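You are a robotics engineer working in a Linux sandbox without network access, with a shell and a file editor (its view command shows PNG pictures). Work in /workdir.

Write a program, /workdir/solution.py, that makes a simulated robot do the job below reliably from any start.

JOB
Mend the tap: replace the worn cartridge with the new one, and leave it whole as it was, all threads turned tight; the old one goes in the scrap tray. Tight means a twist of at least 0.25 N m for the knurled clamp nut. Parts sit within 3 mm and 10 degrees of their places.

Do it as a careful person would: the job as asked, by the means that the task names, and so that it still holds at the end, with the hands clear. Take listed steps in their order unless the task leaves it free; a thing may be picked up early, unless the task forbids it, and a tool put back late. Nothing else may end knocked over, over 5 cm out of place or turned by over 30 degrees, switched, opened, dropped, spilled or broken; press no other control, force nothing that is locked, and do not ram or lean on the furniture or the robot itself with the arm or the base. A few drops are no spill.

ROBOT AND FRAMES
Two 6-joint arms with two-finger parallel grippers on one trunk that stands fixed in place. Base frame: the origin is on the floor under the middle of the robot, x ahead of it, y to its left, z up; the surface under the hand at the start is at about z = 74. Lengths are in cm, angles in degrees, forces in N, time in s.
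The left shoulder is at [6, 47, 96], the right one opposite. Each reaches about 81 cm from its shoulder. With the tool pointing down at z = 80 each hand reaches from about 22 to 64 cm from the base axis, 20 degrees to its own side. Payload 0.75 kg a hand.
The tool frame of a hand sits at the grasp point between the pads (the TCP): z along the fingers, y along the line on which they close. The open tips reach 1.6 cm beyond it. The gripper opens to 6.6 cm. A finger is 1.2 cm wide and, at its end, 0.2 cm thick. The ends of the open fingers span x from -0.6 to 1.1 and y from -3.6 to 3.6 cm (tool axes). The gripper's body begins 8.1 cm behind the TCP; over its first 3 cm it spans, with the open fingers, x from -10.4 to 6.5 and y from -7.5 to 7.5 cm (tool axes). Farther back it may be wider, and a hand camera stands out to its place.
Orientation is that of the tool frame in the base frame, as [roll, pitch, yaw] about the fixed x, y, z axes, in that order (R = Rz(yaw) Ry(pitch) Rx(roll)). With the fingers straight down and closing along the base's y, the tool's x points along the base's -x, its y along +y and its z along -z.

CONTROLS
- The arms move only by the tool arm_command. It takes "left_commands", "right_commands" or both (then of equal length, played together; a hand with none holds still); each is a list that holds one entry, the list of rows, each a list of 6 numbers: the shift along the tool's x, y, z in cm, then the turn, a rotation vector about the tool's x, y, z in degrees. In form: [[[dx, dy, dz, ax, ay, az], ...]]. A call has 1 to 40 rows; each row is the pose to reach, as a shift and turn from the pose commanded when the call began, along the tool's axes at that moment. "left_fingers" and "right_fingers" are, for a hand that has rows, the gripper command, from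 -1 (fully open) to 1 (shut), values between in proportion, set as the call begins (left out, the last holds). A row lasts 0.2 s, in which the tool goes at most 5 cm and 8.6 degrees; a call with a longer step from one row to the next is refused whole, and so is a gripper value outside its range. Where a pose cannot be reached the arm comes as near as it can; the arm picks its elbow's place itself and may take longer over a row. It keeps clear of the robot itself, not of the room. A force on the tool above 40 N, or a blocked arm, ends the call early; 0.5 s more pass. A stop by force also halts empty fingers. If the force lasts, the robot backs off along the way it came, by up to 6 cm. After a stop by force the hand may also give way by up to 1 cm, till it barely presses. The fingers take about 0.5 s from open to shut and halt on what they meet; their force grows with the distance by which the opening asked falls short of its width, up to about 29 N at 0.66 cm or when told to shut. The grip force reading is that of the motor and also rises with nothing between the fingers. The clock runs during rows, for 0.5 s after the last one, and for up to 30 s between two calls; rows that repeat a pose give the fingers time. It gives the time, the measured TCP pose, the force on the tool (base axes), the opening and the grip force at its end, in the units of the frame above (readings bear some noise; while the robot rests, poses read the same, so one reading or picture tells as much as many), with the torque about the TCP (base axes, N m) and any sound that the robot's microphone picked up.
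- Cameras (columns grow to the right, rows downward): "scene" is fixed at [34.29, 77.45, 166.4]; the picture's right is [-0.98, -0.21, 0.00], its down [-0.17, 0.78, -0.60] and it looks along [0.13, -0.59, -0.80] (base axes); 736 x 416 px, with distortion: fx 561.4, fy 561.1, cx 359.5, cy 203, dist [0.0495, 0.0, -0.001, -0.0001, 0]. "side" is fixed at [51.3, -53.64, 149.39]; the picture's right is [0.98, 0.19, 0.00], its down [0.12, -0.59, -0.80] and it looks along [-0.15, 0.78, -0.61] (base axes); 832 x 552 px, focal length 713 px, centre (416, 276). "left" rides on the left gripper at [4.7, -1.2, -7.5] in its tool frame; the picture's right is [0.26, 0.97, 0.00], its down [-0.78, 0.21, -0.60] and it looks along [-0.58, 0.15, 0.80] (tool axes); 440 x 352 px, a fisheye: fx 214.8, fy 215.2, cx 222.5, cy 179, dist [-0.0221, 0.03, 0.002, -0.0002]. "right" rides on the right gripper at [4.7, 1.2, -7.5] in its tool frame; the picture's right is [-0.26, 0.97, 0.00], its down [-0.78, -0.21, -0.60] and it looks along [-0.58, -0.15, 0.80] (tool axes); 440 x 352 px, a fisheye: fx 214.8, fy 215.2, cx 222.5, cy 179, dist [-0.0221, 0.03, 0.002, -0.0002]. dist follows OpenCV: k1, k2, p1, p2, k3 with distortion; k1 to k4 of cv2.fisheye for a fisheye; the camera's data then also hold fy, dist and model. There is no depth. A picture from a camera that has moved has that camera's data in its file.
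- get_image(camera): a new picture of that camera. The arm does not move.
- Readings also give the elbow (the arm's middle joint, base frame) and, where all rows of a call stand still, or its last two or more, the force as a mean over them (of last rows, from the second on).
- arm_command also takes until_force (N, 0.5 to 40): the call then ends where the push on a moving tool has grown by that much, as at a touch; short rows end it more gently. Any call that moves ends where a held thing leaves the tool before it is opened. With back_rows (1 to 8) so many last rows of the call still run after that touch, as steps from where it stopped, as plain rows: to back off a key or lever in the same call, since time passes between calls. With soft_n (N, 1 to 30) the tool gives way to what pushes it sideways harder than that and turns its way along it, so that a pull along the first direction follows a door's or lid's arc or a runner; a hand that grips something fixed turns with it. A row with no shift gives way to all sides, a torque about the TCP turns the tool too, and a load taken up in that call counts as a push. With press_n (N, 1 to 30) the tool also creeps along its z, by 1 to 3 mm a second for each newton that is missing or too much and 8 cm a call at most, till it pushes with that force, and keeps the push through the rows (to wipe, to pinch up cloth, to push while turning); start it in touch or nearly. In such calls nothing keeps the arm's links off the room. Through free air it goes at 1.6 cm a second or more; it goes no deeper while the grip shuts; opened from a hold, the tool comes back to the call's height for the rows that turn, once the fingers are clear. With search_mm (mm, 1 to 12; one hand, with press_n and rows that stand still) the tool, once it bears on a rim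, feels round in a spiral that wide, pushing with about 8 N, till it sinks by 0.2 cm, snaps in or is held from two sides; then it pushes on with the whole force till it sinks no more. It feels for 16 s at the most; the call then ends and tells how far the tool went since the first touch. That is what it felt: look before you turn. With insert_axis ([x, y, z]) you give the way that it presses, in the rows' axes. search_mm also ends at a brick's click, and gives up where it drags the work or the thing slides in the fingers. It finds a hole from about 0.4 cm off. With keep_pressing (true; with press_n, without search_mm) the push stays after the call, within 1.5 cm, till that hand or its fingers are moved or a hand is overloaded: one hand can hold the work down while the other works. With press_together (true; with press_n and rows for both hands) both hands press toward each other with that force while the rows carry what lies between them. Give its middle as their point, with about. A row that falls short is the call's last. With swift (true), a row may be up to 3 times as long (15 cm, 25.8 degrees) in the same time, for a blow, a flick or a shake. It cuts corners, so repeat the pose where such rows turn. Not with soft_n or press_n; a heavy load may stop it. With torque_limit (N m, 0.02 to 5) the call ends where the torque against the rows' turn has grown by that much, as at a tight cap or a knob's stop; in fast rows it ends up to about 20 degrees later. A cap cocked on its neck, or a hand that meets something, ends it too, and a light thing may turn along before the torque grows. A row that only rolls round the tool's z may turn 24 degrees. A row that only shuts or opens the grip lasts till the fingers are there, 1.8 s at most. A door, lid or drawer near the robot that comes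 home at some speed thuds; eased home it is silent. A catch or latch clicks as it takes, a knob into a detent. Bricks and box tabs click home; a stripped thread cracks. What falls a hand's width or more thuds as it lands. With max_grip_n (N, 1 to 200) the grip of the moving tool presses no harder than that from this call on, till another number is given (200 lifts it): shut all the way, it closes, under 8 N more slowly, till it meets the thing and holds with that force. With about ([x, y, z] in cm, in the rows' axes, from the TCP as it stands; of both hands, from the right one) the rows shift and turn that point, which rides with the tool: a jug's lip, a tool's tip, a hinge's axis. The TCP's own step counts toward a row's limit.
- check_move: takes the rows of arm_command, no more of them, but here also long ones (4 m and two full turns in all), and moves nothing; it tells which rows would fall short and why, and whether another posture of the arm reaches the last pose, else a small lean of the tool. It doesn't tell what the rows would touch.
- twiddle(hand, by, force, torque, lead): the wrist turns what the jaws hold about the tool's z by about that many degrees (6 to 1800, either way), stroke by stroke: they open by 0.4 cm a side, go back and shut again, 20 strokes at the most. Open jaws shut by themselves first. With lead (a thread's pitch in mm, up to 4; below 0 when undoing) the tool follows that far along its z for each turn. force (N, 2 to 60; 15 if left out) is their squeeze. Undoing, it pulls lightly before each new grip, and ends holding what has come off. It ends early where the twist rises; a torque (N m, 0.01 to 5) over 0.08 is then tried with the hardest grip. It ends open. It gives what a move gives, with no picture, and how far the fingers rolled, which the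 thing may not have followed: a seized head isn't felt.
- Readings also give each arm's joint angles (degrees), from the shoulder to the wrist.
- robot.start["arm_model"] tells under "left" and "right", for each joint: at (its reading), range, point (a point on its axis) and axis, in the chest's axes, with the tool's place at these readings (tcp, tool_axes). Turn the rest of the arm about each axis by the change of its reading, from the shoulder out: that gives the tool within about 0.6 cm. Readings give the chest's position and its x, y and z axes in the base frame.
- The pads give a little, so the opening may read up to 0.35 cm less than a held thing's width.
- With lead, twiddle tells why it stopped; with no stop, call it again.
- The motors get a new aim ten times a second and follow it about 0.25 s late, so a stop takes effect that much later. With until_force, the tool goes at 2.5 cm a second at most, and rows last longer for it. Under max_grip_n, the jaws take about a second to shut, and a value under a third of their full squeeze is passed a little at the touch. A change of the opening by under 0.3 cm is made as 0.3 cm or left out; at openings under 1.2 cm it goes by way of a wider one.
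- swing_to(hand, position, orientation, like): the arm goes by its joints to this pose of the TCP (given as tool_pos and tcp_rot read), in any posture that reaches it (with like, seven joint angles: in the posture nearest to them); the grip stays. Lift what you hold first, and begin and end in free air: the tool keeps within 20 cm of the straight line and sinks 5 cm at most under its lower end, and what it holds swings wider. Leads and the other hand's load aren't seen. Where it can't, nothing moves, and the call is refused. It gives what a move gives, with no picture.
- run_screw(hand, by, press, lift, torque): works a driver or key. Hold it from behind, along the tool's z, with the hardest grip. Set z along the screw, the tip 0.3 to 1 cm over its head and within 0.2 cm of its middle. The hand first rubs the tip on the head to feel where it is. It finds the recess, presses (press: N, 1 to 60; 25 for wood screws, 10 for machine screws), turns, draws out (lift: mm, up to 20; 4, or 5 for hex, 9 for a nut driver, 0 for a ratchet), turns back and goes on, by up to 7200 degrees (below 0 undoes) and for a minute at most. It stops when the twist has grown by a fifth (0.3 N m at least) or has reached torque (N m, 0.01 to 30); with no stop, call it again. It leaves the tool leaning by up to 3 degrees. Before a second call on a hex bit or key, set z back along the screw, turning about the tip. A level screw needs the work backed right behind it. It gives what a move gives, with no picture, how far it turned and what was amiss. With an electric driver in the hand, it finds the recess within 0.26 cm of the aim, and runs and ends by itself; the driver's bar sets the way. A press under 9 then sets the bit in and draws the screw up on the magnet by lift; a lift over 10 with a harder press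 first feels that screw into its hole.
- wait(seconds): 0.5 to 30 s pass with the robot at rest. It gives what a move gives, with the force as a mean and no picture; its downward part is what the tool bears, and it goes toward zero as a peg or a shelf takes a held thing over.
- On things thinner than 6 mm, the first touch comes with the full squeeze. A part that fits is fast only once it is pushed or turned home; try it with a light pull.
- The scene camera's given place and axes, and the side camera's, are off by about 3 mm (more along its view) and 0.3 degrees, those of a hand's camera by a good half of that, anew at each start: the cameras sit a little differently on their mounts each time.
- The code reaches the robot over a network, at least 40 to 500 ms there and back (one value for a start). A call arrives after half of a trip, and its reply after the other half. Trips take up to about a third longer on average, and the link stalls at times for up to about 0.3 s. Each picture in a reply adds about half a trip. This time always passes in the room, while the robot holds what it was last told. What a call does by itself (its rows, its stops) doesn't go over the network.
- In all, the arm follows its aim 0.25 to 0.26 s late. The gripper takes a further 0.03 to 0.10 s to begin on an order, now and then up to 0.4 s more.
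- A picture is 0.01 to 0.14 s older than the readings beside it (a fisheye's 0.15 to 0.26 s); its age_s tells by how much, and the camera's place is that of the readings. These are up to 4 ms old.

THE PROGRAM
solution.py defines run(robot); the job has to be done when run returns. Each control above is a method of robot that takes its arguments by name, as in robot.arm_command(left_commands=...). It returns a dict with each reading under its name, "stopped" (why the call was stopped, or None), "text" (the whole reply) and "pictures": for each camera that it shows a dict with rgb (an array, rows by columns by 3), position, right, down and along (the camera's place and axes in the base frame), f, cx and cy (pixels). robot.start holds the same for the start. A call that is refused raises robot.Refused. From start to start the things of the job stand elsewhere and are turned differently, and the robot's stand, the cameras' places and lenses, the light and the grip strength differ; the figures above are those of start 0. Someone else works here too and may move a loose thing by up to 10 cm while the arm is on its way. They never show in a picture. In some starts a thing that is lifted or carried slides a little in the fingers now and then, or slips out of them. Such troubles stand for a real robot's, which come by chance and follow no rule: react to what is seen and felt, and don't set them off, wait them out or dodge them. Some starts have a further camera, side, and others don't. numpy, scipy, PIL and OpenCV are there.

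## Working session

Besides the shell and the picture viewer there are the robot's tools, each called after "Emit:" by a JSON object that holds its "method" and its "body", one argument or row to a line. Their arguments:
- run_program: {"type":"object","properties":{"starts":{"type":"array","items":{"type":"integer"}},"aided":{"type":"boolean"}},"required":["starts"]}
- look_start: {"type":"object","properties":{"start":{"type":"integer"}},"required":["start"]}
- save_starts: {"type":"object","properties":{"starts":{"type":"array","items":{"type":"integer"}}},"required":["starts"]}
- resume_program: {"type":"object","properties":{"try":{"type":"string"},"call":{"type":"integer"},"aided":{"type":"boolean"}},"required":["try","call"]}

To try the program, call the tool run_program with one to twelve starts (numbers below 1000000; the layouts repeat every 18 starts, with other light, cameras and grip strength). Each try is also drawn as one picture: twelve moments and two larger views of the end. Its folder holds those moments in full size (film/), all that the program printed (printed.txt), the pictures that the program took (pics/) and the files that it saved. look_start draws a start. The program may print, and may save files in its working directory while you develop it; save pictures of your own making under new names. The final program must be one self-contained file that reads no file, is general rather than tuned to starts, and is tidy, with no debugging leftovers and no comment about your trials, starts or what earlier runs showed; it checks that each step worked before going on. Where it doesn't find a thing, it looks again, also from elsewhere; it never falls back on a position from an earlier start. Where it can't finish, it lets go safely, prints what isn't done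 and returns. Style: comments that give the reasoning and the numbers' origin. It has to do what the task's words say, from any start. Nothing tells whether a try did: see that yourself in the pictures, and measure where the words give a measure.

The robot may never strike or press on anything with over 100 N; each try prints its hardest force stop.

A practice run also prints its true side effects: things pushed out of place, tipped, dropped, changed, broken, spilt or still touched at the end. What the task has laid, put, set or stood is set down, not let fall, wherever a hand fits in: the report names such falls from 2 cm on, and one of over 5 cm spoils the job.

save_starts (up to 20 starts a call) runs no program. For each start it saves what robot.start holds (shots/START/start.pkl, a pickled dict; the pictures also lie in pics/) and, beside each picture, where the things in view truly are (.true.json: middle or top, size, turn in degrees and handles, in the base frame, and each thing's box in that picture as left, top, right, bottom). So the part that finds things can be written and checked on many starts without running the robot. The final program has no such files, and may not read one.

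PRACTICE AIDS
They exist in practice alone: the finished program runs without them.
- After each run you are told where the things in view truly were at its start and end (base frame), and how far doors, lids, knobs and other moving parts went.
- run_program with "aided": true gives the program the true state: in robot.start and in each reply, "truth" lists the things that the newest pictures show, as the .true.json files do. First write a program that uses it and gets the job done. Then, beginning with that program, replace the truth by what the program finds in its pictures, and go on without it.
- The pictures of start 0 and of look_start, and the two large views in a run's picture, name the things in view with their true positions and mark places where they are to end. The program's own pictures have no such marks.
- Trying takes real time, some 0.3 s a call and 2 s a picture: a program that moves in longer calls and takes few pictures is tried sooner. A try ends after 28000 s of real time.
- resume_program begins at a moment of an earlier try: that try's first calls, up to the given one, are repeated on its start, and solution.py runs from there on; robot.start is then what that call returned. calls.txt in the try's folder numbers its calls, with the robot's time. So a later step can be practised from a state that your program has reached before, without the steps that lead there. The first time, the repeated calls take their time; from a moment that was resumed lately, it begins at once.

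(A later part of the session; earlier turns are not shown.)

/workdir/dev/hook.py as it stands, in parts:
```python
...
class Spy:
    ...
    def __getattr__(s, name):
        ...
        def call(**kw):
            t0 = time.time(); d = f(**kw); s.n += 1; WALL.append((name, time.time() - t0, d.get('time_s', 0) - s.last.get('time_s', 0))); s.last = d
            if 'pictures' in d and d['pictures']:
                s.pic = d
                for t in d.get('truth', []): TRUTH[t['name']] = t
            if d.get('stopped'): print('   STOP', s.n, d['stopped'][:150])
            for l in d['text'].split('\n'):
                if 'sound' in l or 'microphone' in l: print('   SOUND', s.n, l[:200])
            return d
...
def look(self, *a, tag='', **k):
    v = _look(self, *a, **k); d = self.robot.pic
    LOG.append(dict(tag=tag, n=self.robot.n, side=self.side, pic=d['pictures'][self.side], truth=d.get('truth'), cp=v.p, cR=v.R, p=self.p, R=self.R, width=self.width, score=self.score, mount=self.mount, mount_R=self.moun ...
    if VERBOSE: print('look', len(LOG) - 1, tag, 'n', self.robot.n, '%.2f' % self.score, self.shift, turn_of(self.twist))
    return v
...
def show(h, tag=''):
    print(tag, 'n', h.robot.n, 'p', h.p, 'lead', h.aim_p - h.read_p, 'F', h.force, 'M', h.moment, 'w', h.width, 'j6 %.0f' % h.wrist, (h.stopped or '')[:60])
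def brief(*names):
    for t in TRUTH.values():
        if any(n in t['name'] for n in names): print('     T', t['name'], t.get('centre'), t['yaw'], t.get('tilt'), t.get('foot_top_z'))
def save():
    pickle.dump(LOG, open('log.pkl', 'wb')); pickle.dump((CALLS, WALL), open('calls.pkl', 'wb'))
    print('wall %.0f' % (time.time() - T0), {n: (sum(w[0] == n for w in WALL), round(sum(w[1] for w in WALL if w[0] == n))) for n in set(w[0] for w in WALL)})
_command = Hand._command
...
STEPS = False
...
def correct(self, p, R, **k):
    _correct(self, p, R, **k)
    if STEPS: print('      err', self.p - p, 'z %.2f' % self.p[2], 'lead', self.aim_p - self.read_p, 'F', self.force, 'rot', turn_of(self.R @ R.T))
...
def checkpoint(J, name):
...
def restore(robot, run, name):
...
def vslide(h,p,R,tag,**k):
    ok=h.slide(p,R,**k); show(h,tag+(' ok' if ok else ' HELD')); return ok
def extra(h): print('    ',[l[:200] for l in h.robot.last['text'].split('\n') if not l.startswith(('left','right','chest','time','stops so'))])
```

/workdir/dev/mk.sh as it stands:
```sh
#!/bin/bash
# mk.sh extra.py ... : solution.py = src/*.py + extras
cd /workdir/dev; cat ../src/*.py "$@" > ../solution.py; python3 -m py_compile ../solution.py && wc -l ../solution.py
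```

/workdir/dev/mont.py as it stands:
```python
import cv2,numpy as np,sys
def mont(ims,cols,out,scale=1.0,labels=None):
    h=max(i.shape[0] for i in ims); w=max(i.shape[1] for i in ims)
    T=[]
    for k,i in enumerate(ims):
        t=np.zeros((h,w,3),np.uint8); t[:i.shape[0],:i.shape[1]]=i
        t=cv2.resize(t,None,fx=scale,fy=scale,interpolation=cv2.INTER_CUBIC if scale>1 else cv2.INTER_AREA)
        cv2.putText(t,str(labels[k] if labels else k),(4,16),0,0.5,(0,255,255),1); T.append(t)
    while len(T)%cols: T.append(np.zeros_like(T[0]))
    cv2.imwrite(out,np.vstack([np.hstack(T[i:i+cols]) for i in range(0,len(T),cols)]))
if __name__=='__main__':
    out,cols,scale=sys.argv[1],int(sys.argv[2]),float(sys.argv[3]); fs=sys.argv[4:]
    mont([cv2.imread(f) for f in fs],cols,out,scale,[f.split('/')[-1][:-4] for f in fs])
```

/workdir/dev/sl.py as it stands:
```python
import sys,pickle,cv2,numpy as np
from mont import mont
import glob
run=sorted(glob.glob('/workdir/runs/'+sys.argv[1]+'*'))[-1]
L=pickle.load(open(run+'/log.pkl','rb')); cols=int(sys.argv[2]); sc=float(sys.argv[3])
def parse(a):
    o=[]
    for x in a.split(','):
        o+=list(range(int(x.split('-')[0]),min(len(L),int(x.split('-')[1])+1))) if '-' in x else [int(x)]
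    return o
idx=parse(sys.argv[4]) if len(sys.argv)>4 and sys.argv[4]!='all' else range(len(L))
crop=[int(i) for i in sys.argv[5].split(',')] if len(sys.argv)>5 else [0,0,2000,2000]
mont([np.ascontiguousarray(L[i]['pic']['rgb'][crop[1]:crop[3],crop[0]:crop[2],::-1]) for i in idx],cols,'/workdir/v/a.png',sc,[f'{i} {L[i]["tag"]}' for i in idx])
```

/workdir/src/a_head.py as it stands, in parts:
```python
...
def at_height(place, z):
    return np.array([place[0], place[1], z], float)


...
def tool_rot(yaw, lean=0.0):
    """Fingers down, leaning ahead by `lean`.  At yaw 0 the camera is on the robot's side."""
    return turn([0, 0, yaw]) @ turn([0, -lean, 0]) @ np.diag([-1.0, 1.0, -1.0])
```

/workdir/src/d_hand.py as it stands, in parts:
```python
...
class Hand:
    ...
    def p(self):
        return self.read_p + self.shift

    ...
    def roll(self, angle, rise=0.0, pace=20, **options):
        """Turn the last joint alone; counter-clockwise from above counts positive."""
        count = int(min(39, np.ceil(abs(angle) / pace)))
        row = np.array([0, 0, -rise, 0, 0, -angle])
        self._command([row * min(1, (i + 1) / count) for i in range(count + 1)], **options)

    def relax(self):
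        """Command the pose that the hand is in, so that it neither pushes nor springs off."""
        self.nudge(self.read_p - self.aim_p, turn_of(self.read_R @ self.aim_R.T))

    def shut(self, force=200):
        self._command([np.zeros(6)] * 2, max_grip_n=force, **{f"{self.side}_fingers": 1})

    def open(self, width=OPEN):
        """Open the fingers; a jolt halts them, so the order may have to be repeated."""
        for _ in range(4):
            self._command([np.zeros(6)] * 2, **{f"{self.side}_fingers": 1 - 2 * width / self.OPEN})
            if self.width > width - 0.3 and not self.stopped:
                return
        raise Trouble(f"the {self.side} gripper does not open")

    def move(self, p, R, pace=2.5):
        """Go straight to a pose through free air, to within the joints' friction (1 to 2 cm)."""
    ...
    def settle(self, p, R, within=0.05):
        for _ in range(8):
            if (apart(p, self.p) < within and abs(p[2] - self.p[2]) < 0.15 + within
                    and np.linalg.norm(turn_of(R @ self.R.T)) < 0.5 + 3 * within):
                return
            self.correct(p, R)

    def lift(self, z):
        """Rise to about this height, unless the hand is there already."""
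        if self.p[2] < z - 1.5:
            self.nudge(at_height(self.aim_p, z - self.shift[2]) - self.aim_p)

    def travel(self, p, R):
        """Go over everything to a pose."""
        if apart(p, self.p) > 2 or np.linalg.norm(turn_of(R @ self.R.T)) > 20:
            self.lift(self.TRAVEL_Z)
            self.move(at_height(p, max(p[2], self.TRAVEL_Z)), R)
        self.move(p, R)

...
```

Emit:
{"method": "resume_program", "body": {
  "try": "011_start14",
  "call": 325,
  "aided": true
}}

```text
start 14: the program ran to its end; ended at 538 s after 56 calls; force stops 0; side effects: mixer cartridge is still touched; picture: runs/014_start14/film.png
truly, at the start (base frame, cm): new cartridge middle [42.0, 5.2, 77.6], turned 106.0 degrees; chrome shroud middle [49.0, 20.0, 87.0], turned -90.0 degrees; tap lever middle [52.6, 20.0, 90.2], turned -90.0 degrees; mixer scrap top [56.3, 1.4, 74.4], turned -34.0 degrees; scrap tray middle [56.3, 1.4, 75.2], turned -34.0 degrees
truly, at the end (base frame, cm): new cartridge middle [48.8, 20.0, 88.4], turned -87.0 degrees; pressure ring middle [41.2, 48.4, 74.5], turned -91.0 degrees; knurled clamp nut middle [31.3, 48.1, 75.3], turned 64.0 degrees; chrome shroud middle [33.5, 37.3, 75.9], turned -90.0 degrees; tap lever middle [47.3, 37.1, 75.3], turned -90.0 degrees; worn cartridge middle [33.8, 22.0, 77.6], turned -91.0 degrees; mixer scrap top [56.3, 1.4, 74.4], turned -34.0 degrees; scrap tray middle [56.3, 1.4, 75.2], turned -34.0 degrees; leaflet middle [85.9, 16.8, 87.3], turned -90.0 degrees
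8, 20.0, 93.0] -88.0 1 [89.3, 96.7]
94 n 365 p [49.29 20.04 93.29] lead [-0.07 -0.14  0.71] F [ 7.4 -5.   0.5] M [0.04 0.14 0.02] w 2.06 j6 34 
93 n 366 p [49.18 19.91 92.84] lead [-0.03 -0.14  0.87] F [ 7.8 -5.6  0.3] M [0.01 0.14 0.02] w 2.06 j6 34 
92 n 367 p [49.2  19.91 92.37] lead [-0.01 -0.15  0.51] F [ 6.3 -4.3 -0.2] M [0.01 0.15 0.  ] w 2.06 j6 34 
   STOP 368 stopped in row 2 (left hand): it sank and bears again, or is held from two sides; the commanded pose is now the measured one
search 5.5s n 368 p [49.3  19.86 89.82] lead [0. 0. 0.] F [-3.1  1.4 -2. ] M [-0.01 -0.18 -0.02] w 2.06 j6 34 stopped in row 2 (left hand): it sank and bears again, or is
     ['the left tool went since the first touch: [0.02, 0.0, -1.32]', 'stopped in row 2 (left hand): it sank and bears again, or is held from two sides; the commanded pose is now the measured one']
look 8 searched n 369 0.93 [ 0.28 -0.33  0.05] [-1.38 -0.28 -1.77]
     T new cartridge [48.8, 20.1, 88.5] -88.0 3 [84.8, 92.3]
look 9 let go n 371 0.92 [ 0.27 -0.31  0.05] [-1.42 -0.33 -1.8 ]
     T new cartridge [48.8, 20.1, 88.5] -88.0 3 [84.8, 92.3]
regrip n 373 p [49.56 20.07 89.6 ] lead [-0.07 -0.31 -0.9 ] F [-7.6  5.3  8.3] M [0.02 0.12 0.03] w 2.75 j6 34 
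pulled n 374 p [49.45 19.88 94.33] lead [ 0.1  -0.27  1.37] F [ 0.7 -0.3 -3.3] M [-0.02 -0.14 -0.01] w 2.7 j6 34 
     []
look 10 pulled n 375 0.93 [ 0.28 -0.37  0.  ] [-1.49 -0.23 -1.91]
     T new cartridge [48.8, 19.7, 93.1] -88.0 3 [89.3, 96.9]
94 n 377 p [49.46 19.81 93.21] lead [ 0.06 -0.01  0.79] F [ 8.7 -5.6  0.2] M [0.09 0.07 0.01] w 2.7 j6 34 
93 n 378 p [49.6  19.89 92.93] lead [-0.02 -0.09  0.86] F [ 7.6 -5.  -0.4] M [ 0.02  0.11 -0.01] w 2.7 j6 34 
92 n 379 p [49.41 19.82 92.08] lead [ 0.09 -0.11  0.77] F [ 8.4 -5.8 -1.4] M [0.08 0.09 0.02] w 2.7 j6 34 
   STOP 380 stopped in row 2 (left hand): it sank and bears again, or is held from two sides; the commanded pose is now the measured one
search 9.1s n 380 p [49.42 20.13 89.55] lead [0. 0. 0.] F [-3.9  1.6 -0.8] M [-0.04 -0.2   0.  ] w 2.7 j6 35 stopped in row 2 (left hand): it sank and bears again, or is
     ['the left tool went since the first touch: [-0.04, 0.33, -1.78]', 'stopped in row 2 (left hand): it sank and bears again, or is held from two sides; the commanded pose is now the measured one']
look 11 searched n 381 0.92 [ 0.28 -0.34  0.05] [-1.39 -0.32 -1.8 ]
     T new cartridge [48.8, 20.0, 88.4] -87.0 1 [84.7, 92.1]
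wall 155 {'arm_command': (44, 136), 'get_image': (12, 13)}
```

```bash
cd /workdir; cut -c1-420 runs/014*/printed.txt | grep -v ^look| head -32
```

```text
 n 333 p [41.96  4.99 79.28] lead [-0.4 -0.  -0.5] F [-0.6  0.8  1.1] M [ 0.09 -0.01 -0.03] w 6.58 j6 -112 
 n 335 p [41.98  5.07 79.29] lead [-0.02 -0.08 -0.01] F [-5.8  5.6  0.5] M [-0.13 -0.07  0.03] w 2.06 j6 -112 
     T new cartridge [48.8, 19.9, 93.4] -91.0 1 [89.7, 97.0]
94 n 341 p [49.56 19.69 93.65] lead [0.11 0.11 0.35] F [ 3.1 -1.9 -0.5] M [ 0.03 -0.05  0.02] w 2.06 j6 34 
93 n 342 p [49.83 19.81 93.59] lead [-0.06  0.1  -0.24] F [ 1.9 -1.2  1.2] M [0.1  0.04 0.02] w 2.06 j6 34 
92 n 343 p [49.76 19.83 92.23] lead [-0.15  0.07 -0.48] F [-1.  -0.8  0.9] M [ 0.02 -0.04 -0.03] w 2.06 j6 34 
   STOP 344 stopped in row 2 (left hand): it sank and bears again, or is held from two sides; the commanded pose is now the measured one
search 4.1s n 344 p [49.64 19.79 89.92] lead [0. 0. 0.] F [ 0.5 -0.8  1.1] M [-0.02  0.28  0.  ] w 2.06 j6 34 stopped in row 2 (left hand): it sank and bears again, or is
     ['the left tool went since the first touch: [0.02, 0.03, -1.58]', 'stopped in row 2 (left hand): it sank and bears again, or is held from two sides; the commanded pose is now the measured one']
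     T new cartridge [48.9, 20.0, 88.4] -90.0 0 [84.7, 92.0]
     T new cartridge [48.9, 20.0, 88.4] -90.0 0 [84.7, 92.0]
regrip n 349 p [49.74 19.85 89.37] lead [-0.26 -0.09 -0.67] F [-0.4  0.3  7. ] M [ 0.06 -0.01  0.07] w 3.36 j6 34 
   STOP 350 stopped in row 6 (left hand): the held thing left the tool; the commanded pose is now the measured one
pulled n 350 p [49.27 19.82 90.16] lead [0. 0. 0.] F [-0.5  0.3  0.6] M [-0.23 -0.11  0.03] w 2.09 j6 34 stopped in row 6 (left hand): the held thing left the tool; 
     ['stopped in row 6 (left hand): the held thing left the tool; the commanded pose is now the measured one']
     T new cartridge [48.7, 20.0, 88.3] -91.0 3 [84.6, 92.1]
94 n 353 p [49.58 19.63 93.77] lead [-0.06 -0.08  0.23] F [ 5.5 -4.2  1. ] M [0.02 0.11 0.  ] w 2.06 j6 34 
93 n 354 p [49.63 19.57 93.41] lead [-0.17 -0.11 -0.18] F [ 3.2 -1.6  0.3] M [ 0.    0.1  -0.02] w 2.06 j6 34 
92 n 355 p [49.58 19.51 92.4 ] lead [-0.23 -0.07 -0.58] F [ 2.  -1.8  9.1] M [ 0.02  0.29 -0.03] w 2.06 j6 34 
   STOP 356 stopped in row 2 (left hand): it sank and bears again, or is held from two sides; the commanded pose is now the measured one
search 11.4s n 356 p [48.96 19.86 90.78] lead [0. 0. 0.] F [-2.9  2.6 -2.7] M [-0.03 -0.21  0.02] w 2.06 j6 38 stopped in row 2 (left hand): it sank and bears again, or is
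     ['the left tool went since the first touch: [-0.6, 0.33, -1.61]', 'stopped in row 2 (left hand): it sank and bears again, or is held from two sides; the commanded pose is now the measured one']
     T new cartridge [48.6, 20.0, 88.6] -88.0 5 [84.8, 92.4]
     T new cartridge [48.6, 20.0, 88.6] -88.0 5 [84.8, 92.4]
regrip n 361 p [49.48 19.87 89.56] lead [ 0.09 -0.09 -0.89] F [-6.8  3.5  7.3] M [ 0.12  0.14 -0.06] w 2.06 j6 34 
pulled n 362 p [49.43 19.78 94.32] lead [ 0.15 -0.16  1.35] F [ 0.1 -0.8 -2.5] M [-0.05 -0.09  0.02] w 2.06 j6 34 
     []
     T new cartridge [48.8, 20.0, 93.0] -88.0 1 [89.3, 96.7]
94 n 365 p [49.29 20.04 93.29] lead [-0.07 -0.14  0.71] F [ 7.4 -5.   0.5] M [0.04 0.14 0.02] w 2.06 j6 34 
93 n 366 p [49.18 19.91 92.84] lead [-0.03 -0.14  0.87] F [ 7.8 -5.6  0.3] M [0.01 0.14 0.02] w 2.06 j6 34 
92 n 367 p [49.2  19.91 92.37] lead [-0.01 -0.15  0.51] F [ 6.3 -4.3 -0.2] M [0.01 0.15 0.  ] w 2.06 j6 34 
   STOP 368 stopped in row 2 (left hand): it sank and bears again, or is held from two sides; the commanded pose is now the measured one
```

```bash
cd /workdir; cat > dev/e12.py <<'E'
def run(robot):
  global STEPS,VERBOSE
  VERBOSE=False
  robot=Spy(robot)
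  try:
    J=restore(robot,'011','apart'); h=J.left; tap=J.tap; R=tool_rot(0); X=np.array([0.2,0,0])
    n=np.array([42.28,5.0,0]); Rn=tool_rot(-164)
    h.travel(at_height(n,88),Rn); h.look()
    g=n-0.2*Rn[:,0]
    h.move(at_height(g,81.5),Rn); h.correct(at_height(g,80.5),Rn); h.correct(at_height(g,79.4),Rn); h.relax(); h.shut()
    h.travel(at_height(tap+X,96),R); h.look(tag='over'); brief('new')
    def press(tag,rows=None,**k):
        t0=robot.last['time_s']; h._command([np.zeros(6)]*2 if rows is None else rows,**k); show(h,tag+' %.1fs'%(robot.last['time_s']-t0))
        if not h.stopped: extra(h)
    for k,yaw in enumerate((9,-4,0)):
        t=tap+X; Q=tool_rot(yaw)
        h.move(at_height(t,94),Q); h.correct(at_height(t,93),Q); h.correct(at_height(t,92),Q); show(h,'92')
        press('search',press_n=15,search_mm=4); h.look(tag='searched'); brief('new')
        if h.p[2]>89:
            press('more',press_n=28); h.look(tag='more'); brief('new')
        if h.p[2]>89:
            press('wiggle',[[0,0,0,0,0,a] for a in (2,4,6,8,10,12,12)],press_n=15); h.look(tag='wiggle'); brief('new')
        h.aim_p,h.aim_R=h.read_p,h.read_R
        h.open(3.5); h.look(tag='let go'); brief('new')
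        if k==2: break
        h.settle(at_height(tap+X,88.7),Q,.15); h.relax(); h.shut(); show(h,'regrip')
        h._command([[0,0,-.5*i,0,0,0] for i in range(1,15)],**({} if k else dict(soft_n=3))); show(h,'pulled'); h.look(tag='pulled'); brief('new')
        h.lift(96)
    h.lift(96); h.open()
    def back(name,spot,zs,ztouch,force=200):
        s=np.array([*spot,0])+X
        h.travel(at_height(s,zs+6),R); h.look(tag=name+' hover'); h.move(at_height(s,zs+2),R); vslide(h,at_height(s,zs),R,'down',step=.7); h.relax(); h.shut(force); show(h,'grip')
        h.travel(at_height(tap+X,96),R); h.look(tag=name+' over'); brief(name)
        h.move(at_height(tap+X,ztouch+2.2),R); h.correct(at_height(tap+X,ztouch+1.2),R); h.correct(at_height(tap+X,ztouch+.4),R); show(h,'above'); h.look(tag=name+' above'); brief(name)
        press('search',press_n=4,search_mm=3); h.look(tag=name+' on'); brief(name,'new'); h.aim_p,h.aim_R=h.read_p,h.read_R
    back('ring',(41.72,47.95),75.9,90.6,15); h.open(); h.lift(96); h.look(tag='ring done'); brief('ring')
    back('nut',(31.85,47.7),76.4,89.0)
    h.open(); h.look(tag='nut free'); brief('nut')
    h.settle(at_height(tap,88.3),R,.1); h.roll(160-h.wrist); h.relax()
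    for i in range(7):
        h.shut(); w=h.wrist; h.roll(-320,rise=-.13,torque_limit=0.25,pace=15); show(h,'stroke %.0f'%(h.wrist-w)); h.look(tag='stroke'); brief('nut')
        if h.stopped:
            for j in range(5): h.roll(-1); show(h,'  more')
            h.look(tag='tight'); brief('nut'); h.relax(); h.open(); break
        h.open(); h.roll(160-h.wrist)
    h.lift(96); checkpoint(J,'nut')
    back('shroud',(33.85,36.95),76.9,91.0); h.open(); h.lift(96); h.look(tag='shroud done'); brief('shroud')
    back('lever',(44.0,36.8),76.15,92.8); press('lever home',press_n=15); h.aim_p,h.aim_R=h.read_p,h.read_R; h.open(); h.lift(96); h.look(tag='lever done'); brief('lever','shroud','nut','ring','new')
  finally: save()
E
dev/mk.sh hook.py e12.py
```

```text
825 ../solution.py
```

Emit:
{"method": "resume_program", "body": {
  "try": "011_start14",
  "call": 325,
  "aided": true
}}

```text
start 14: the program crashed; ended at 478 s after 20 calls; force stops 0; side effects: mixer cartridge is still touched; picture: runs/015_start14/film.png
truly, at the start (base frame, cm): new cartridge middle [42.0, 5.2, 77.6], turned 106.0 degrees; chrome shroud middle [49.0, 20.0, 87.0], turned -90.0 degrees; tap lever middle [52.6, 20.0, 90.2], turned -90.0 degrees; mixer scrap top [56.3, 1.4, 74.4], turned -34.0 degrees; scrap tray middle [56.3, 1.4, 75.2], turned -34.0 degrees
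truly, at the end (base frame, cm): new cartridge middle [48.9, 20.0, 88.1], turned -82.0 degrees; pressure ring middle [41.2, 48.4, 74.5], turned -91.0 degrees; knurled clamp nut middle [31.3, 48.1, 75.3], turned 64.0 degrees; chrome shroud middle [33.5, 37.3, 75.9], turned -90.0 degrees; tap lever middle [47.3, 37.1, 75.3], turned -90.0 degrees; worn cartridge middle [33.8, 22.0, 77.6], turned -91.0 degrees; mixer scrap top [56.3, 1.4, 74.4], turned -34.0 degrees; scrap tray middle [56.3, 1.4, 75.2], turned -34.0 degrees; leaflet middle [85.9, 16.8, 87.3], turned -90.0 degrees
     T new cartridge [48.8, 19.8, 93.3] -91.0 1 [89.6, 97.0]
92 n 343 p [49.53 19.9  92.2 ] lead [-0.   -0.01 -0.23] F [ 1.9 -1.1  0.9] M [0.06 0.1  0.03] w 2.06 j6 43 
   STOP 344 stopped in row 2 (left hand): it sank and bears again, or is held from two sides; the commanded pose is now the measured one
search 6.7s n 344 p [49.47 19.79 89.71] lead [0. 0. 0.] F [-3.9  2.1 -1. ] M [-0.03 -0.24 -0.02] w 2.06 j6 44 stopped in row 2 (left hand): it sank and bears again, or is
     T new cartridge [48.9, 20.0, 88.1] -82.0 0 [84.4, 91.7]
wall 48 {'get_image': (3, 3), 'arm_command': (17, 43)}
Traceback (most recent call last):
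  File "solution.py", line 796, in run
    press('more',press_n=28); h.look(tag='more'); brief('new')
    ~~~~~^^^^^^^^^^^^^^^^^^^
  File "solution.py", line 789, in press
    t0=robot.last['time_s']; h._command([np.zeros(6)]*2 if rows is None else rows,**k); show(h,tag+' %.1fs'%(robot.last['time_s']-t0))
       ~~~~~~~~~~^^^^^^^^^^
KeyError: 'time_s'
```

```bash
cd /workdir; cut -c1-175 runs/015*/printed.txt | grep -v "STOP.*it sank"| head -100; cd dev; python3 sl.py 015 8 1 all 110,0,350,240
```

```text
     T new cartridge [48.8, 19.8, 93.3] -91.0 1 [89.6, 97.0]
92 n 343 p [49.53 19.9  92.2 ] lead [-0.   -0.01 -0.23] F [ 1.9 -1.1  0.9] M [0.06 0.1  0.03] w 2.06 j6 43 
search 6.7s n 344 p [49.47 19.79 89.71] lead [0. 0. 0.] F [-3.9  2.1 -1. ] M [-0.03 -0.24 -0.02] w 2.06 j6 44 stopped in row 2 (left hand): it sank and bears again, or is
     T new cartridge [48.9, 20.0, 88.1] -82.0 0 [84.4, 91.7]
wall 48 {'get_image': (3, 3), 'arm_command': (17, 43)}
Traceback (most recent call last):
  File "solution.py", line 796, in run
    press('more',press_n=28); h.look(tag='more'); brief('new')
    ~~~~~^^^^^^^^^^^^^^^^^^^
  File "solution.py", line 789, in press
    t0=robot.last['time_s']; h._command([np.zeros(6)]*2 if rows is None else rows,**k); show(h,tag+' %.1fs'%(robot.last['time_s']-t0))
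       ~~~~~~~~~~^^^^^^^^^^
KeyError: 'time_s'
```

View /workdir/v/a.png

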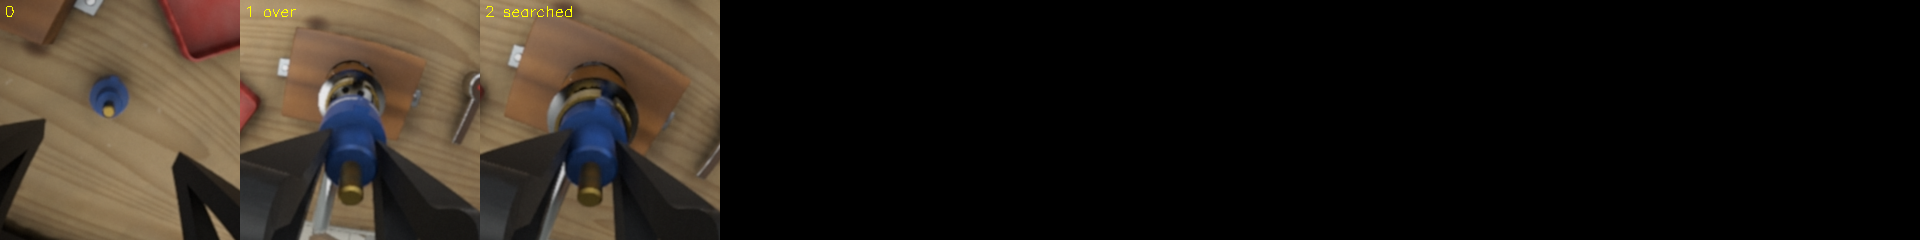

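```bash
cd /workdir; python3 - <<'E'
s=open('dev/hook.py').read()
s=s.replace("WALL.append((name, time.time() - t0, d.get('time_s', 0) - s.last.get('time_s', 0))); s.last = d","WALL.append((name, time.time() - t0)); s.last = d if 'time_s' in d else s.last")
open('dev/hook.py','w').write(s)
E
dev/mk.sh hook.py e12.py
```

```text
825 ../solution.py
```

Emit:
{"method": "resume_program", "body": {
  "try": "011_start14",
  "call": 325,
  "aided": true
}}

```text
start 14: the program ran to its end; ended at 802 s after 180 calls; force stops 0; side effects: none; picture: runs/016_start14/film.png
truly, at the start (base frame, cm): new cartridge middle [42.0, 5.2, 77.6], turned 106.0 degrees; chrome shroud middle [49.0, 20.0, 87.0], turned -90.0 degrees; tap lever middle [52.6, 20.0, 90.2], turned -90.0 degrees; mixer scrap top [56.3, 1.4, 74.4], turned -34.0 degrees; scrap tray middle [56.3, 1.4, 75.2], turned -34.0 degrees
truly, at the end (base frame, cm): new cartridge middle [37.7, 36.2, 75.8], turned 140.0 degrees; pressure ring middle [49.2, 19.9, 87.0], turned -68.0 degrees; knurled clamp nut middle [49.4, 20.0, 87.2], turned 96.0 degrees; chrome shroud middle [72.4, 49.4, 76.7], turned 160.0 degrees; tap lever middle [53.3, 20.4, 88.6], turned -93.0 degrees; worn cartridge middle [33.8, 22.0, 77.6], turned -91.0 degrees; mixer scrap top [56.3, 1.4, 74.4], turned -34.0 degrees; scrap tray middle [56.3, 1.4, 75.2], turned -34.0 degrees; leaflet middle [85.9, 16.8, 87.3], turned -90.0 degrees
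6 19.94 88.47] lead [0.01 0.01 0.  ] F [-3.7  1.2  0.2] M [-0.15 -0.03  0.15] w 4.9 j6 156 
  more n 453 p [49.38 19.92 88.46] lead [-0.01  0.03  0.01] F [ 0.9 -2.1  3.8] M [0.09 0.28 0.13] w 4.9 j6 154 
  more n 454 p [49.38 19.9  88.46] lead [-0.01  0.05  0.01] F [-2.7  1.7  0.7] M [0.   0.03 0.07] w 4.9 j6 153 
     T knurled clamp nut [49.2, 19.7, 87.2] 93.0 15 [85.0, 89.4]
CHECKPOINT nut 458
down ok n 466 p [33.96 36.81 76.92] lead [ 0.66  0.77 -0.12] F [-3.7  0.1  2.1] M [ 0.08  0.13 -0.05] w 6.61 j6 21 
grip n 468 p [33.68 36.11 76.8 ] lead [0.28 0.7  0.12] F [ 2.7 -0.4 -0.3] M [0.02 0.11 0.01] w 2.84 j6 24 
     T chrome shroud [48.6, 20.2, 96.4] 90.0 100 [93.3, 99.4]
above n 475 p [49.53 19.79 91.58] lead [-0.18  0.03 -0.79] F [ 3.  -1.5  9.2] M [0.18 0.14 0.01] w 2.84 j6 34 
     T chrome shroud [48.9, 19.6, 91.8] 88.0 98 [88.8, 94.8]
search 17.4s n 477 p [49.48 19.77 91.14] lead [-0.1  -0.01 -0.34] F [-0.6 -1.5  4.4] M [-0.12  0.01  0.02] w 2.73 j6 34 
     ['the left tool went since the first touch: [-0.07, 0.06, -0.46]']
     T new cartridge [37.7, 36.2, 75.8] 140.0 90 [73.4, 78.2]
     T chrome shroud [49.3, 19.4, 91.7] 122.0 106 [88.1, 95.3]
     T chrome shroud [50.0, 18.7, 91.1] 32.0 100 [87.6, 94.5]
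down ok n 489 p [44.09 36.77 76.19] lead [-0.03 -0.98 -0.14] F [-2.3  0.8  2. ] M [ 0.04  0.09 -0.03] w 6.61 j6 17 
grip n 491 p [44.1  37.53 76.17] lead [-0.01 -0.76  0.02] F [-1.5 -0.4  0.4] M [-0.05 -0.14 -0.02] w 4.09 j6 16 
     T tap lever [52.9, 20.6, 94.6] -95.0 1 [93.2, 96.0]
above n 498 p [49.5  19.82 93.41] lead [-0.34 -0.84  0.16] F [ 1.4 -0.3 -0.2] M [0.08 0.13 0.01] w 4.09 j6 34 
     T tap lever [52.9, 19.7, 92.6] -95.0 0 [91.3, 94.0]
search 19.4s n 500 p [49.85 20.38 90.54] lead [-0.66 -1.38  3.07] F [10.8 -5.8  7.1] M [-0.01  0.   -0.02] w 4.06 j6 33 
     ['the left tool went since the first touch: [0.28, 0.48, -0.54]']
     T new cartridge [37.7, 36.2, 75.8] 140.0 90 [73.4, 78.2]
     T tap lever [53.2, 20.3, 88.7] -93.0 18 [85.7, 91.6]
lever home 1.5s n 502 p [49.89 20.33 90.56] lead [ 0.   -0.02  0.01] F [ 7.3 -3.3 12. ] M [0.21 0.12 0.08] w 4.06 j6 33 
     []
     T new cartridge [37.7, 36.2, 75.8] 140.0 90 [73.4, 78.2]
     T chrome shroud [72.4, 49.4, 76.7] 160.0 90 [74.0, 79.5]
     T tap lever [53.3, 20.4, 88.6] -93.0 18 [85.6, 91.7]
     T knurled clamp nut [49.4, 20.0, 87.2] 96.0 18 [85.1, 89.3]
     T pressure ring [49.2, 19.9, 87.0] -68.0 0 [86.5, 87.5]
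wall 552 {'get_image': (36, 34), 'arm_command': (144, 501)}
```

```bash
cd /workdir; cut -c1-150 runs/016*/printed.txt | grep -v "STOP.*it sank"| head -75; cd dev; python3 sl.py 016 8 1 all 110,0,350,240
```

```text
     T new cartridge [48.9, 19.9, 93.4] -91.0 1 [89.7, 97.1]
92 n 343 p [49.53 19.84 92.36] lead [ 0.06  0.03 -0.13] F [ 2.4 -1.5  0.8] M [0.09 0.09 0.03] w 2.06 j6 44 
search 7.7s n 344 p [49.47 19.77 89.51] lead [0. 0. 0.] F [-3.8  1.9 -0.8] M [-0.04 -0.27 -0.03] w 2.06 j6 44 stopped in row 2 (left hand): it sank an
     T new cartridge [48.9, 20.0, 88.0] -82.0 1 [84.3, 91.7]
more 1.5s n 346 p [49.51 19.8  89.48] lead [-0.03  0.    0.03] F [-6.3  2.5 16. ] M [0.26 0.33 0.01] w 2.06 j6 44 
     []
     T new cartridge [48.9, 20.0, 88.0] -82.0 1 [84.3, 91.6]
wiggle 2.5s n 348 p [49.65 19.82 89.38] lead [-0.19 -0.01  0.15] F [-5.2  3.4 17.2] M [0.14 0.31 0.15] w 2.06 j6 33 
     []
     T new cartridge [49.0, 20.0, 87.9] -83.0 2 [84.2, 91.6]
     T new cartridge [49.0, 20.0, 87.9] -83.0 2 [84.2, 91.6]
regrip n 360 p [49.56 19.83 88.13] lead [-0.12 -0.02  0.58] F [-1.5  1.5  8. ] M [-0.13 -0.09  0.02] w 3.36 j6 43 
pulled n 361 p [49.23 19.85 92.76] lead [ 0.3  -0.23  2.95] F [ 1.6  0.3 -3.3] M [-0.04 -0.13 -0.04] w 3.36 j6 42 
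     T new cartridge [48.5, 20.0, 92.5] -84.0 4 [88.7, 96.3]
92 n 366 p [49.62 19.71 92.51] lead [0.19 0.08 2.32] F [ 3.7 -2.7 -1.3] M [0.1  0.08 0.  ] w 3.36 j6 30 
search 19.2s n 367 p [49.46 19.74 90.22] lead [0. 0. 0.] F [-9.3  3.1  8.7] M [ 0.09 -0.13  0.01] w 3.36 j6 30 
     ['the left tool went since the first touch: [-0.4, 0.15, -0.1]']
     T new cartridge [48.8, 20.0, 90.0] -96.0 8 [86.0, 93.9]
more 1.5s n 369 p [49.66 19.71 90.28] lead [-0.18  0.07 -0.01] F [-7.6  3.7 23.6] M [0.22 0.31 0.  ] w 3.36 j6 30 
     []
     T new cartridge [49.0, 19.9, 90.0] -96.0 7 [86.1, 93.9]
wiggle 2.6s n 371 p [49.78 19.67 90.33] lead [-0.34  0.12 -0.04] F [-4.8  0.4 17.1] M [0.24 0.01 0.15] w 3.36 j6 19 
     []
     T new cartridge [49.1, 19.9, 90.1] -107.0 7 [86.2, 93.9]
     T new cartridge [46.6, 20.5, 88.7] -110.0 60 [84.6, 92.7]
   STOP 375 stopped in row 4 (left hand): the held thing left the tool; the commanded pose is now the measured one
regrip n 379 p [49.55 19.75 88.68] lead [-0.14  0.03  0.08] F [ 1.1 -0.6 -0.1] M [-0.02 -0.15 -0.01] w 3.36 j6 30 
pulled n 380 p [49.4  19.83 94.4 ] lead [ 0.09 -0.16  1.36] F [ 0.8  0.8 -4.5] M [-0.04 -0.15  0.02] w 3.36 j6 30 
     T new cartridge [46.7, 20.4, 94.3] -127.0 58 [90.2, 98.4]
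92 n 385 p [49.57 19.78 92.36] lead [-0.04 -0.1   0.2 ] F [ 4.3 -3.1  0.3] M [0.03 0.12 0.01] w 3.36 j6 34 
search 19.9s n 386 p [49.21 19.91 88.87] lead [ 0.32 -0.23  3.69] F [15.2 -4.   8.2] M [0.04 0.04 0.01] w 3.36 j6 36 
     ['the left tool went since the first touch: [-0.44, 0.09, 0.08]']
     T new cartridge [46.5, 20.2, 88.6] -118.0 62 [84.6, 92.6]
     T new cartridge [46.9, 20.2, 88.6] -128.0 55 [84.4, 92.8]
down ok n 398 p [41.79 47.97 75.92] lead [2.07 1.54 1.02] F [-3.1 -0.3  1.3] M [0.   0.07 0.05] w 6.61 j6 -0 
grip n 400 p [41.19 48.03 75.72] lead [ 0.6  -0.06  0.2 ] F [ 5.5  7.8 12.4] M [ 0.39  0.03 -0.18] w 3.68 j6 -0 
     T pressure ring [47.4, 19.4, 94.1] -93.0 1 [93.5, 94.6]
above n 407 p [49.53 19.69 91.02] lead [2.04 1.12 0.87] F [-1.2  0.4  1.2] M [0.03 0.08 0.04] w 3.68 j6 34 
     T pressure ring [49.4, 19.9, 89.9] -93.0 1 [89.4, 90.5]
search 20.0s n 409 p [49.55 19.45 88.05] lead [0. 0. 0.] F [ 8.8 -3.8  6.8] M [-0.02  0.06  0.07] w 3.68 j6 32 
     ['the left tool went since the first touch: [-0.27, -0.17, -0.08]']
     T new cartridge [37.8, 36.3, 75.7] 125.0 90 [73.7, 77.8]
     T pressure ring [49.4, 19.6, 87.0] -94.0 0 [86.5, 87.5]
     T pressure ring [49.4, 19.6, 87.0] -94.0 0 [86.5, 87.5]
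down ok n 422 p [32.07 47.67 76.25] lead [ 1.05  0.39 -0.08] F [-1.9  0.1  1.8] M [ 0.    0.07 -0.05] w 6.58 j6 0 
grip n 424 p [31.18 47.36 76.13] lead [0.89 0.31 0.12] F [3.1 0.3 0.1] M [ 0.02  0.01 -0.01] w 4.84 j6 1 
     T knurled clamp nut [48.8, 20.2, 94.9] 64.0 1 [93.5, 96.2]
above n 431 p [49.75 19.79 89.59] lead [ 0.63  0.24 -0.06] F [ 1.4 -0.2  3.3] M [ 0.04  0.16 -0.01] w 4.84 j6 34 
     T knurled clamp nut [49.9, 19.9, 88.8] 65.0 2 [87.5, 90.2]
search 16.2s n 433 p [49.22 19.16 88.57] lead [0. 0. 0.] F [-2.8  1.6 -1.8] M [-0.02 -0.16 -0.02] w 4.84 j6 36 stopped in row 2 (left hand): it sank a
     T new cartridge [37.8, 36.3, 75.7] 125.0 90 [73.7, 77.8]
     T knurled clamp nut [49.5, 19.3, 87.9] 66.0 1 [86.5, 89.2]
     T knurled clamp nut [49.8, 18.7, 87.2] 63.0 30 [84.4, 90.1]
   STOP 448 stopped in row 2 (left hand): the torque grew by the amount asked; the commanded pose is now the measured one
stroke -5 n 448 p [49.42 20.   88.47] lead [0. 0. 0.] F [-4.3  3.5  1.4] M [-0.05 -0.02 -0.31] w 4.93 j6 155 stopped in row 2 (left hand): the torque 
     T knurled clamp nut [49.2, 19.8, 87.2] 95.0 15 [85.1, 89.3]
  more n 450 p [49.37 19.95 88.47] lead [0. 0. 0.] F [ 0.8 -0.4  4.4] M [ 0.06  0.24 -0.07] w 4.9 j6 156 
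  more n 451 p [49.37 19.95 88.47] lead [0. 0. 0.] F [0.8 0.1 5.1] M [0.08 0.24 0.05] w 4.9 j6 156 
  more n 452 p [49.36 19.94 88.47] lead [0.01 0.01 0.  ] F [-3.7  1.2  0.2] M [-0.15 -0.03  0.15] w 4.9 j6 156 
  more n 453 p [49.38 19.92 88.46] lead [-0.01  0.03  0.01] F [ 0.9 -2.1  3.8] M [0.09 0.28 0.13] w 4.9 j6 154 
  more n 454 p [49.38 19.9  88.46] lead [-0.01  0.05  0.01] F [-2.7  1.7  0.7] M [0.   0.03 0.07] w 4.9 j6 153 
     T knurled clamp nut [49.2, 19.7, 87.2] 93.0 15 [85.0, 89.4]
CHECKPOINT nut 458
down ok n 466 p [33.96 36.81 76.92] lead [ 0.66  0.77 -0.12] F [-3.7  0.1  2.1] M [ 0.08  0.13 -0.05] w 6.61 j6 21 
grip n 468 p [33.68 36.11 76.8 ] lead [0.28 0.7  0.12] F [ 2.7 -0.4 -0.3] M [0.02 0.11 0.01] w 2.84 j6 24 
     T chrome shroud [48.6, 20.2, 96.4] 90.0 100 [93.3, 99.4]
above n 475 p [49.53 19.79 91.58] lead [-0.18  0.03 -0.79] F [ 3.  -1.5  9.2] M [0.18 0.14 0.01] w 2.84 j6 34 
     T chrome shroud [48.9, 19.6, 91.8] 88.0 98 [88.8, 94.8]
search 17.4s n 477 p [49.48 19.77 91.14] lead [-0.1  -0.01 -0.34] F [-0.6 -1.5  4.4] M [-0.12  0.01  0.02] w 2.73 j6 34 
     ['the left tool went since the first touch: [-0.07, 0.06, -0.46]']
     T new cartridge [37.7, 36.2, 75.8] 140.0 90 [73.4, 78.2]
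     T chrome shroud [49.3, 19.4, 91.7] 122.0 106 [88.1, 95.3]
     T chrome shroud [50.0, 18.7, 91.1] 32.0 100 [87.6, 94.5]
down ok n 489 p [44.09 36.77 76.19] lead [-0.03 -0.98 -0.14] F [-2.3  0.8  2. ] M [ 0.04  0.09 -0.03] w 6.61 j6 17 
grip n 491 p [44.1  37.53 76.17] lead [-0.01 -0.76  0.02] F [-1.5 -0.4  0.4] M [-0.05 -0.14 -0.02] w 4.09 j6 16 
```

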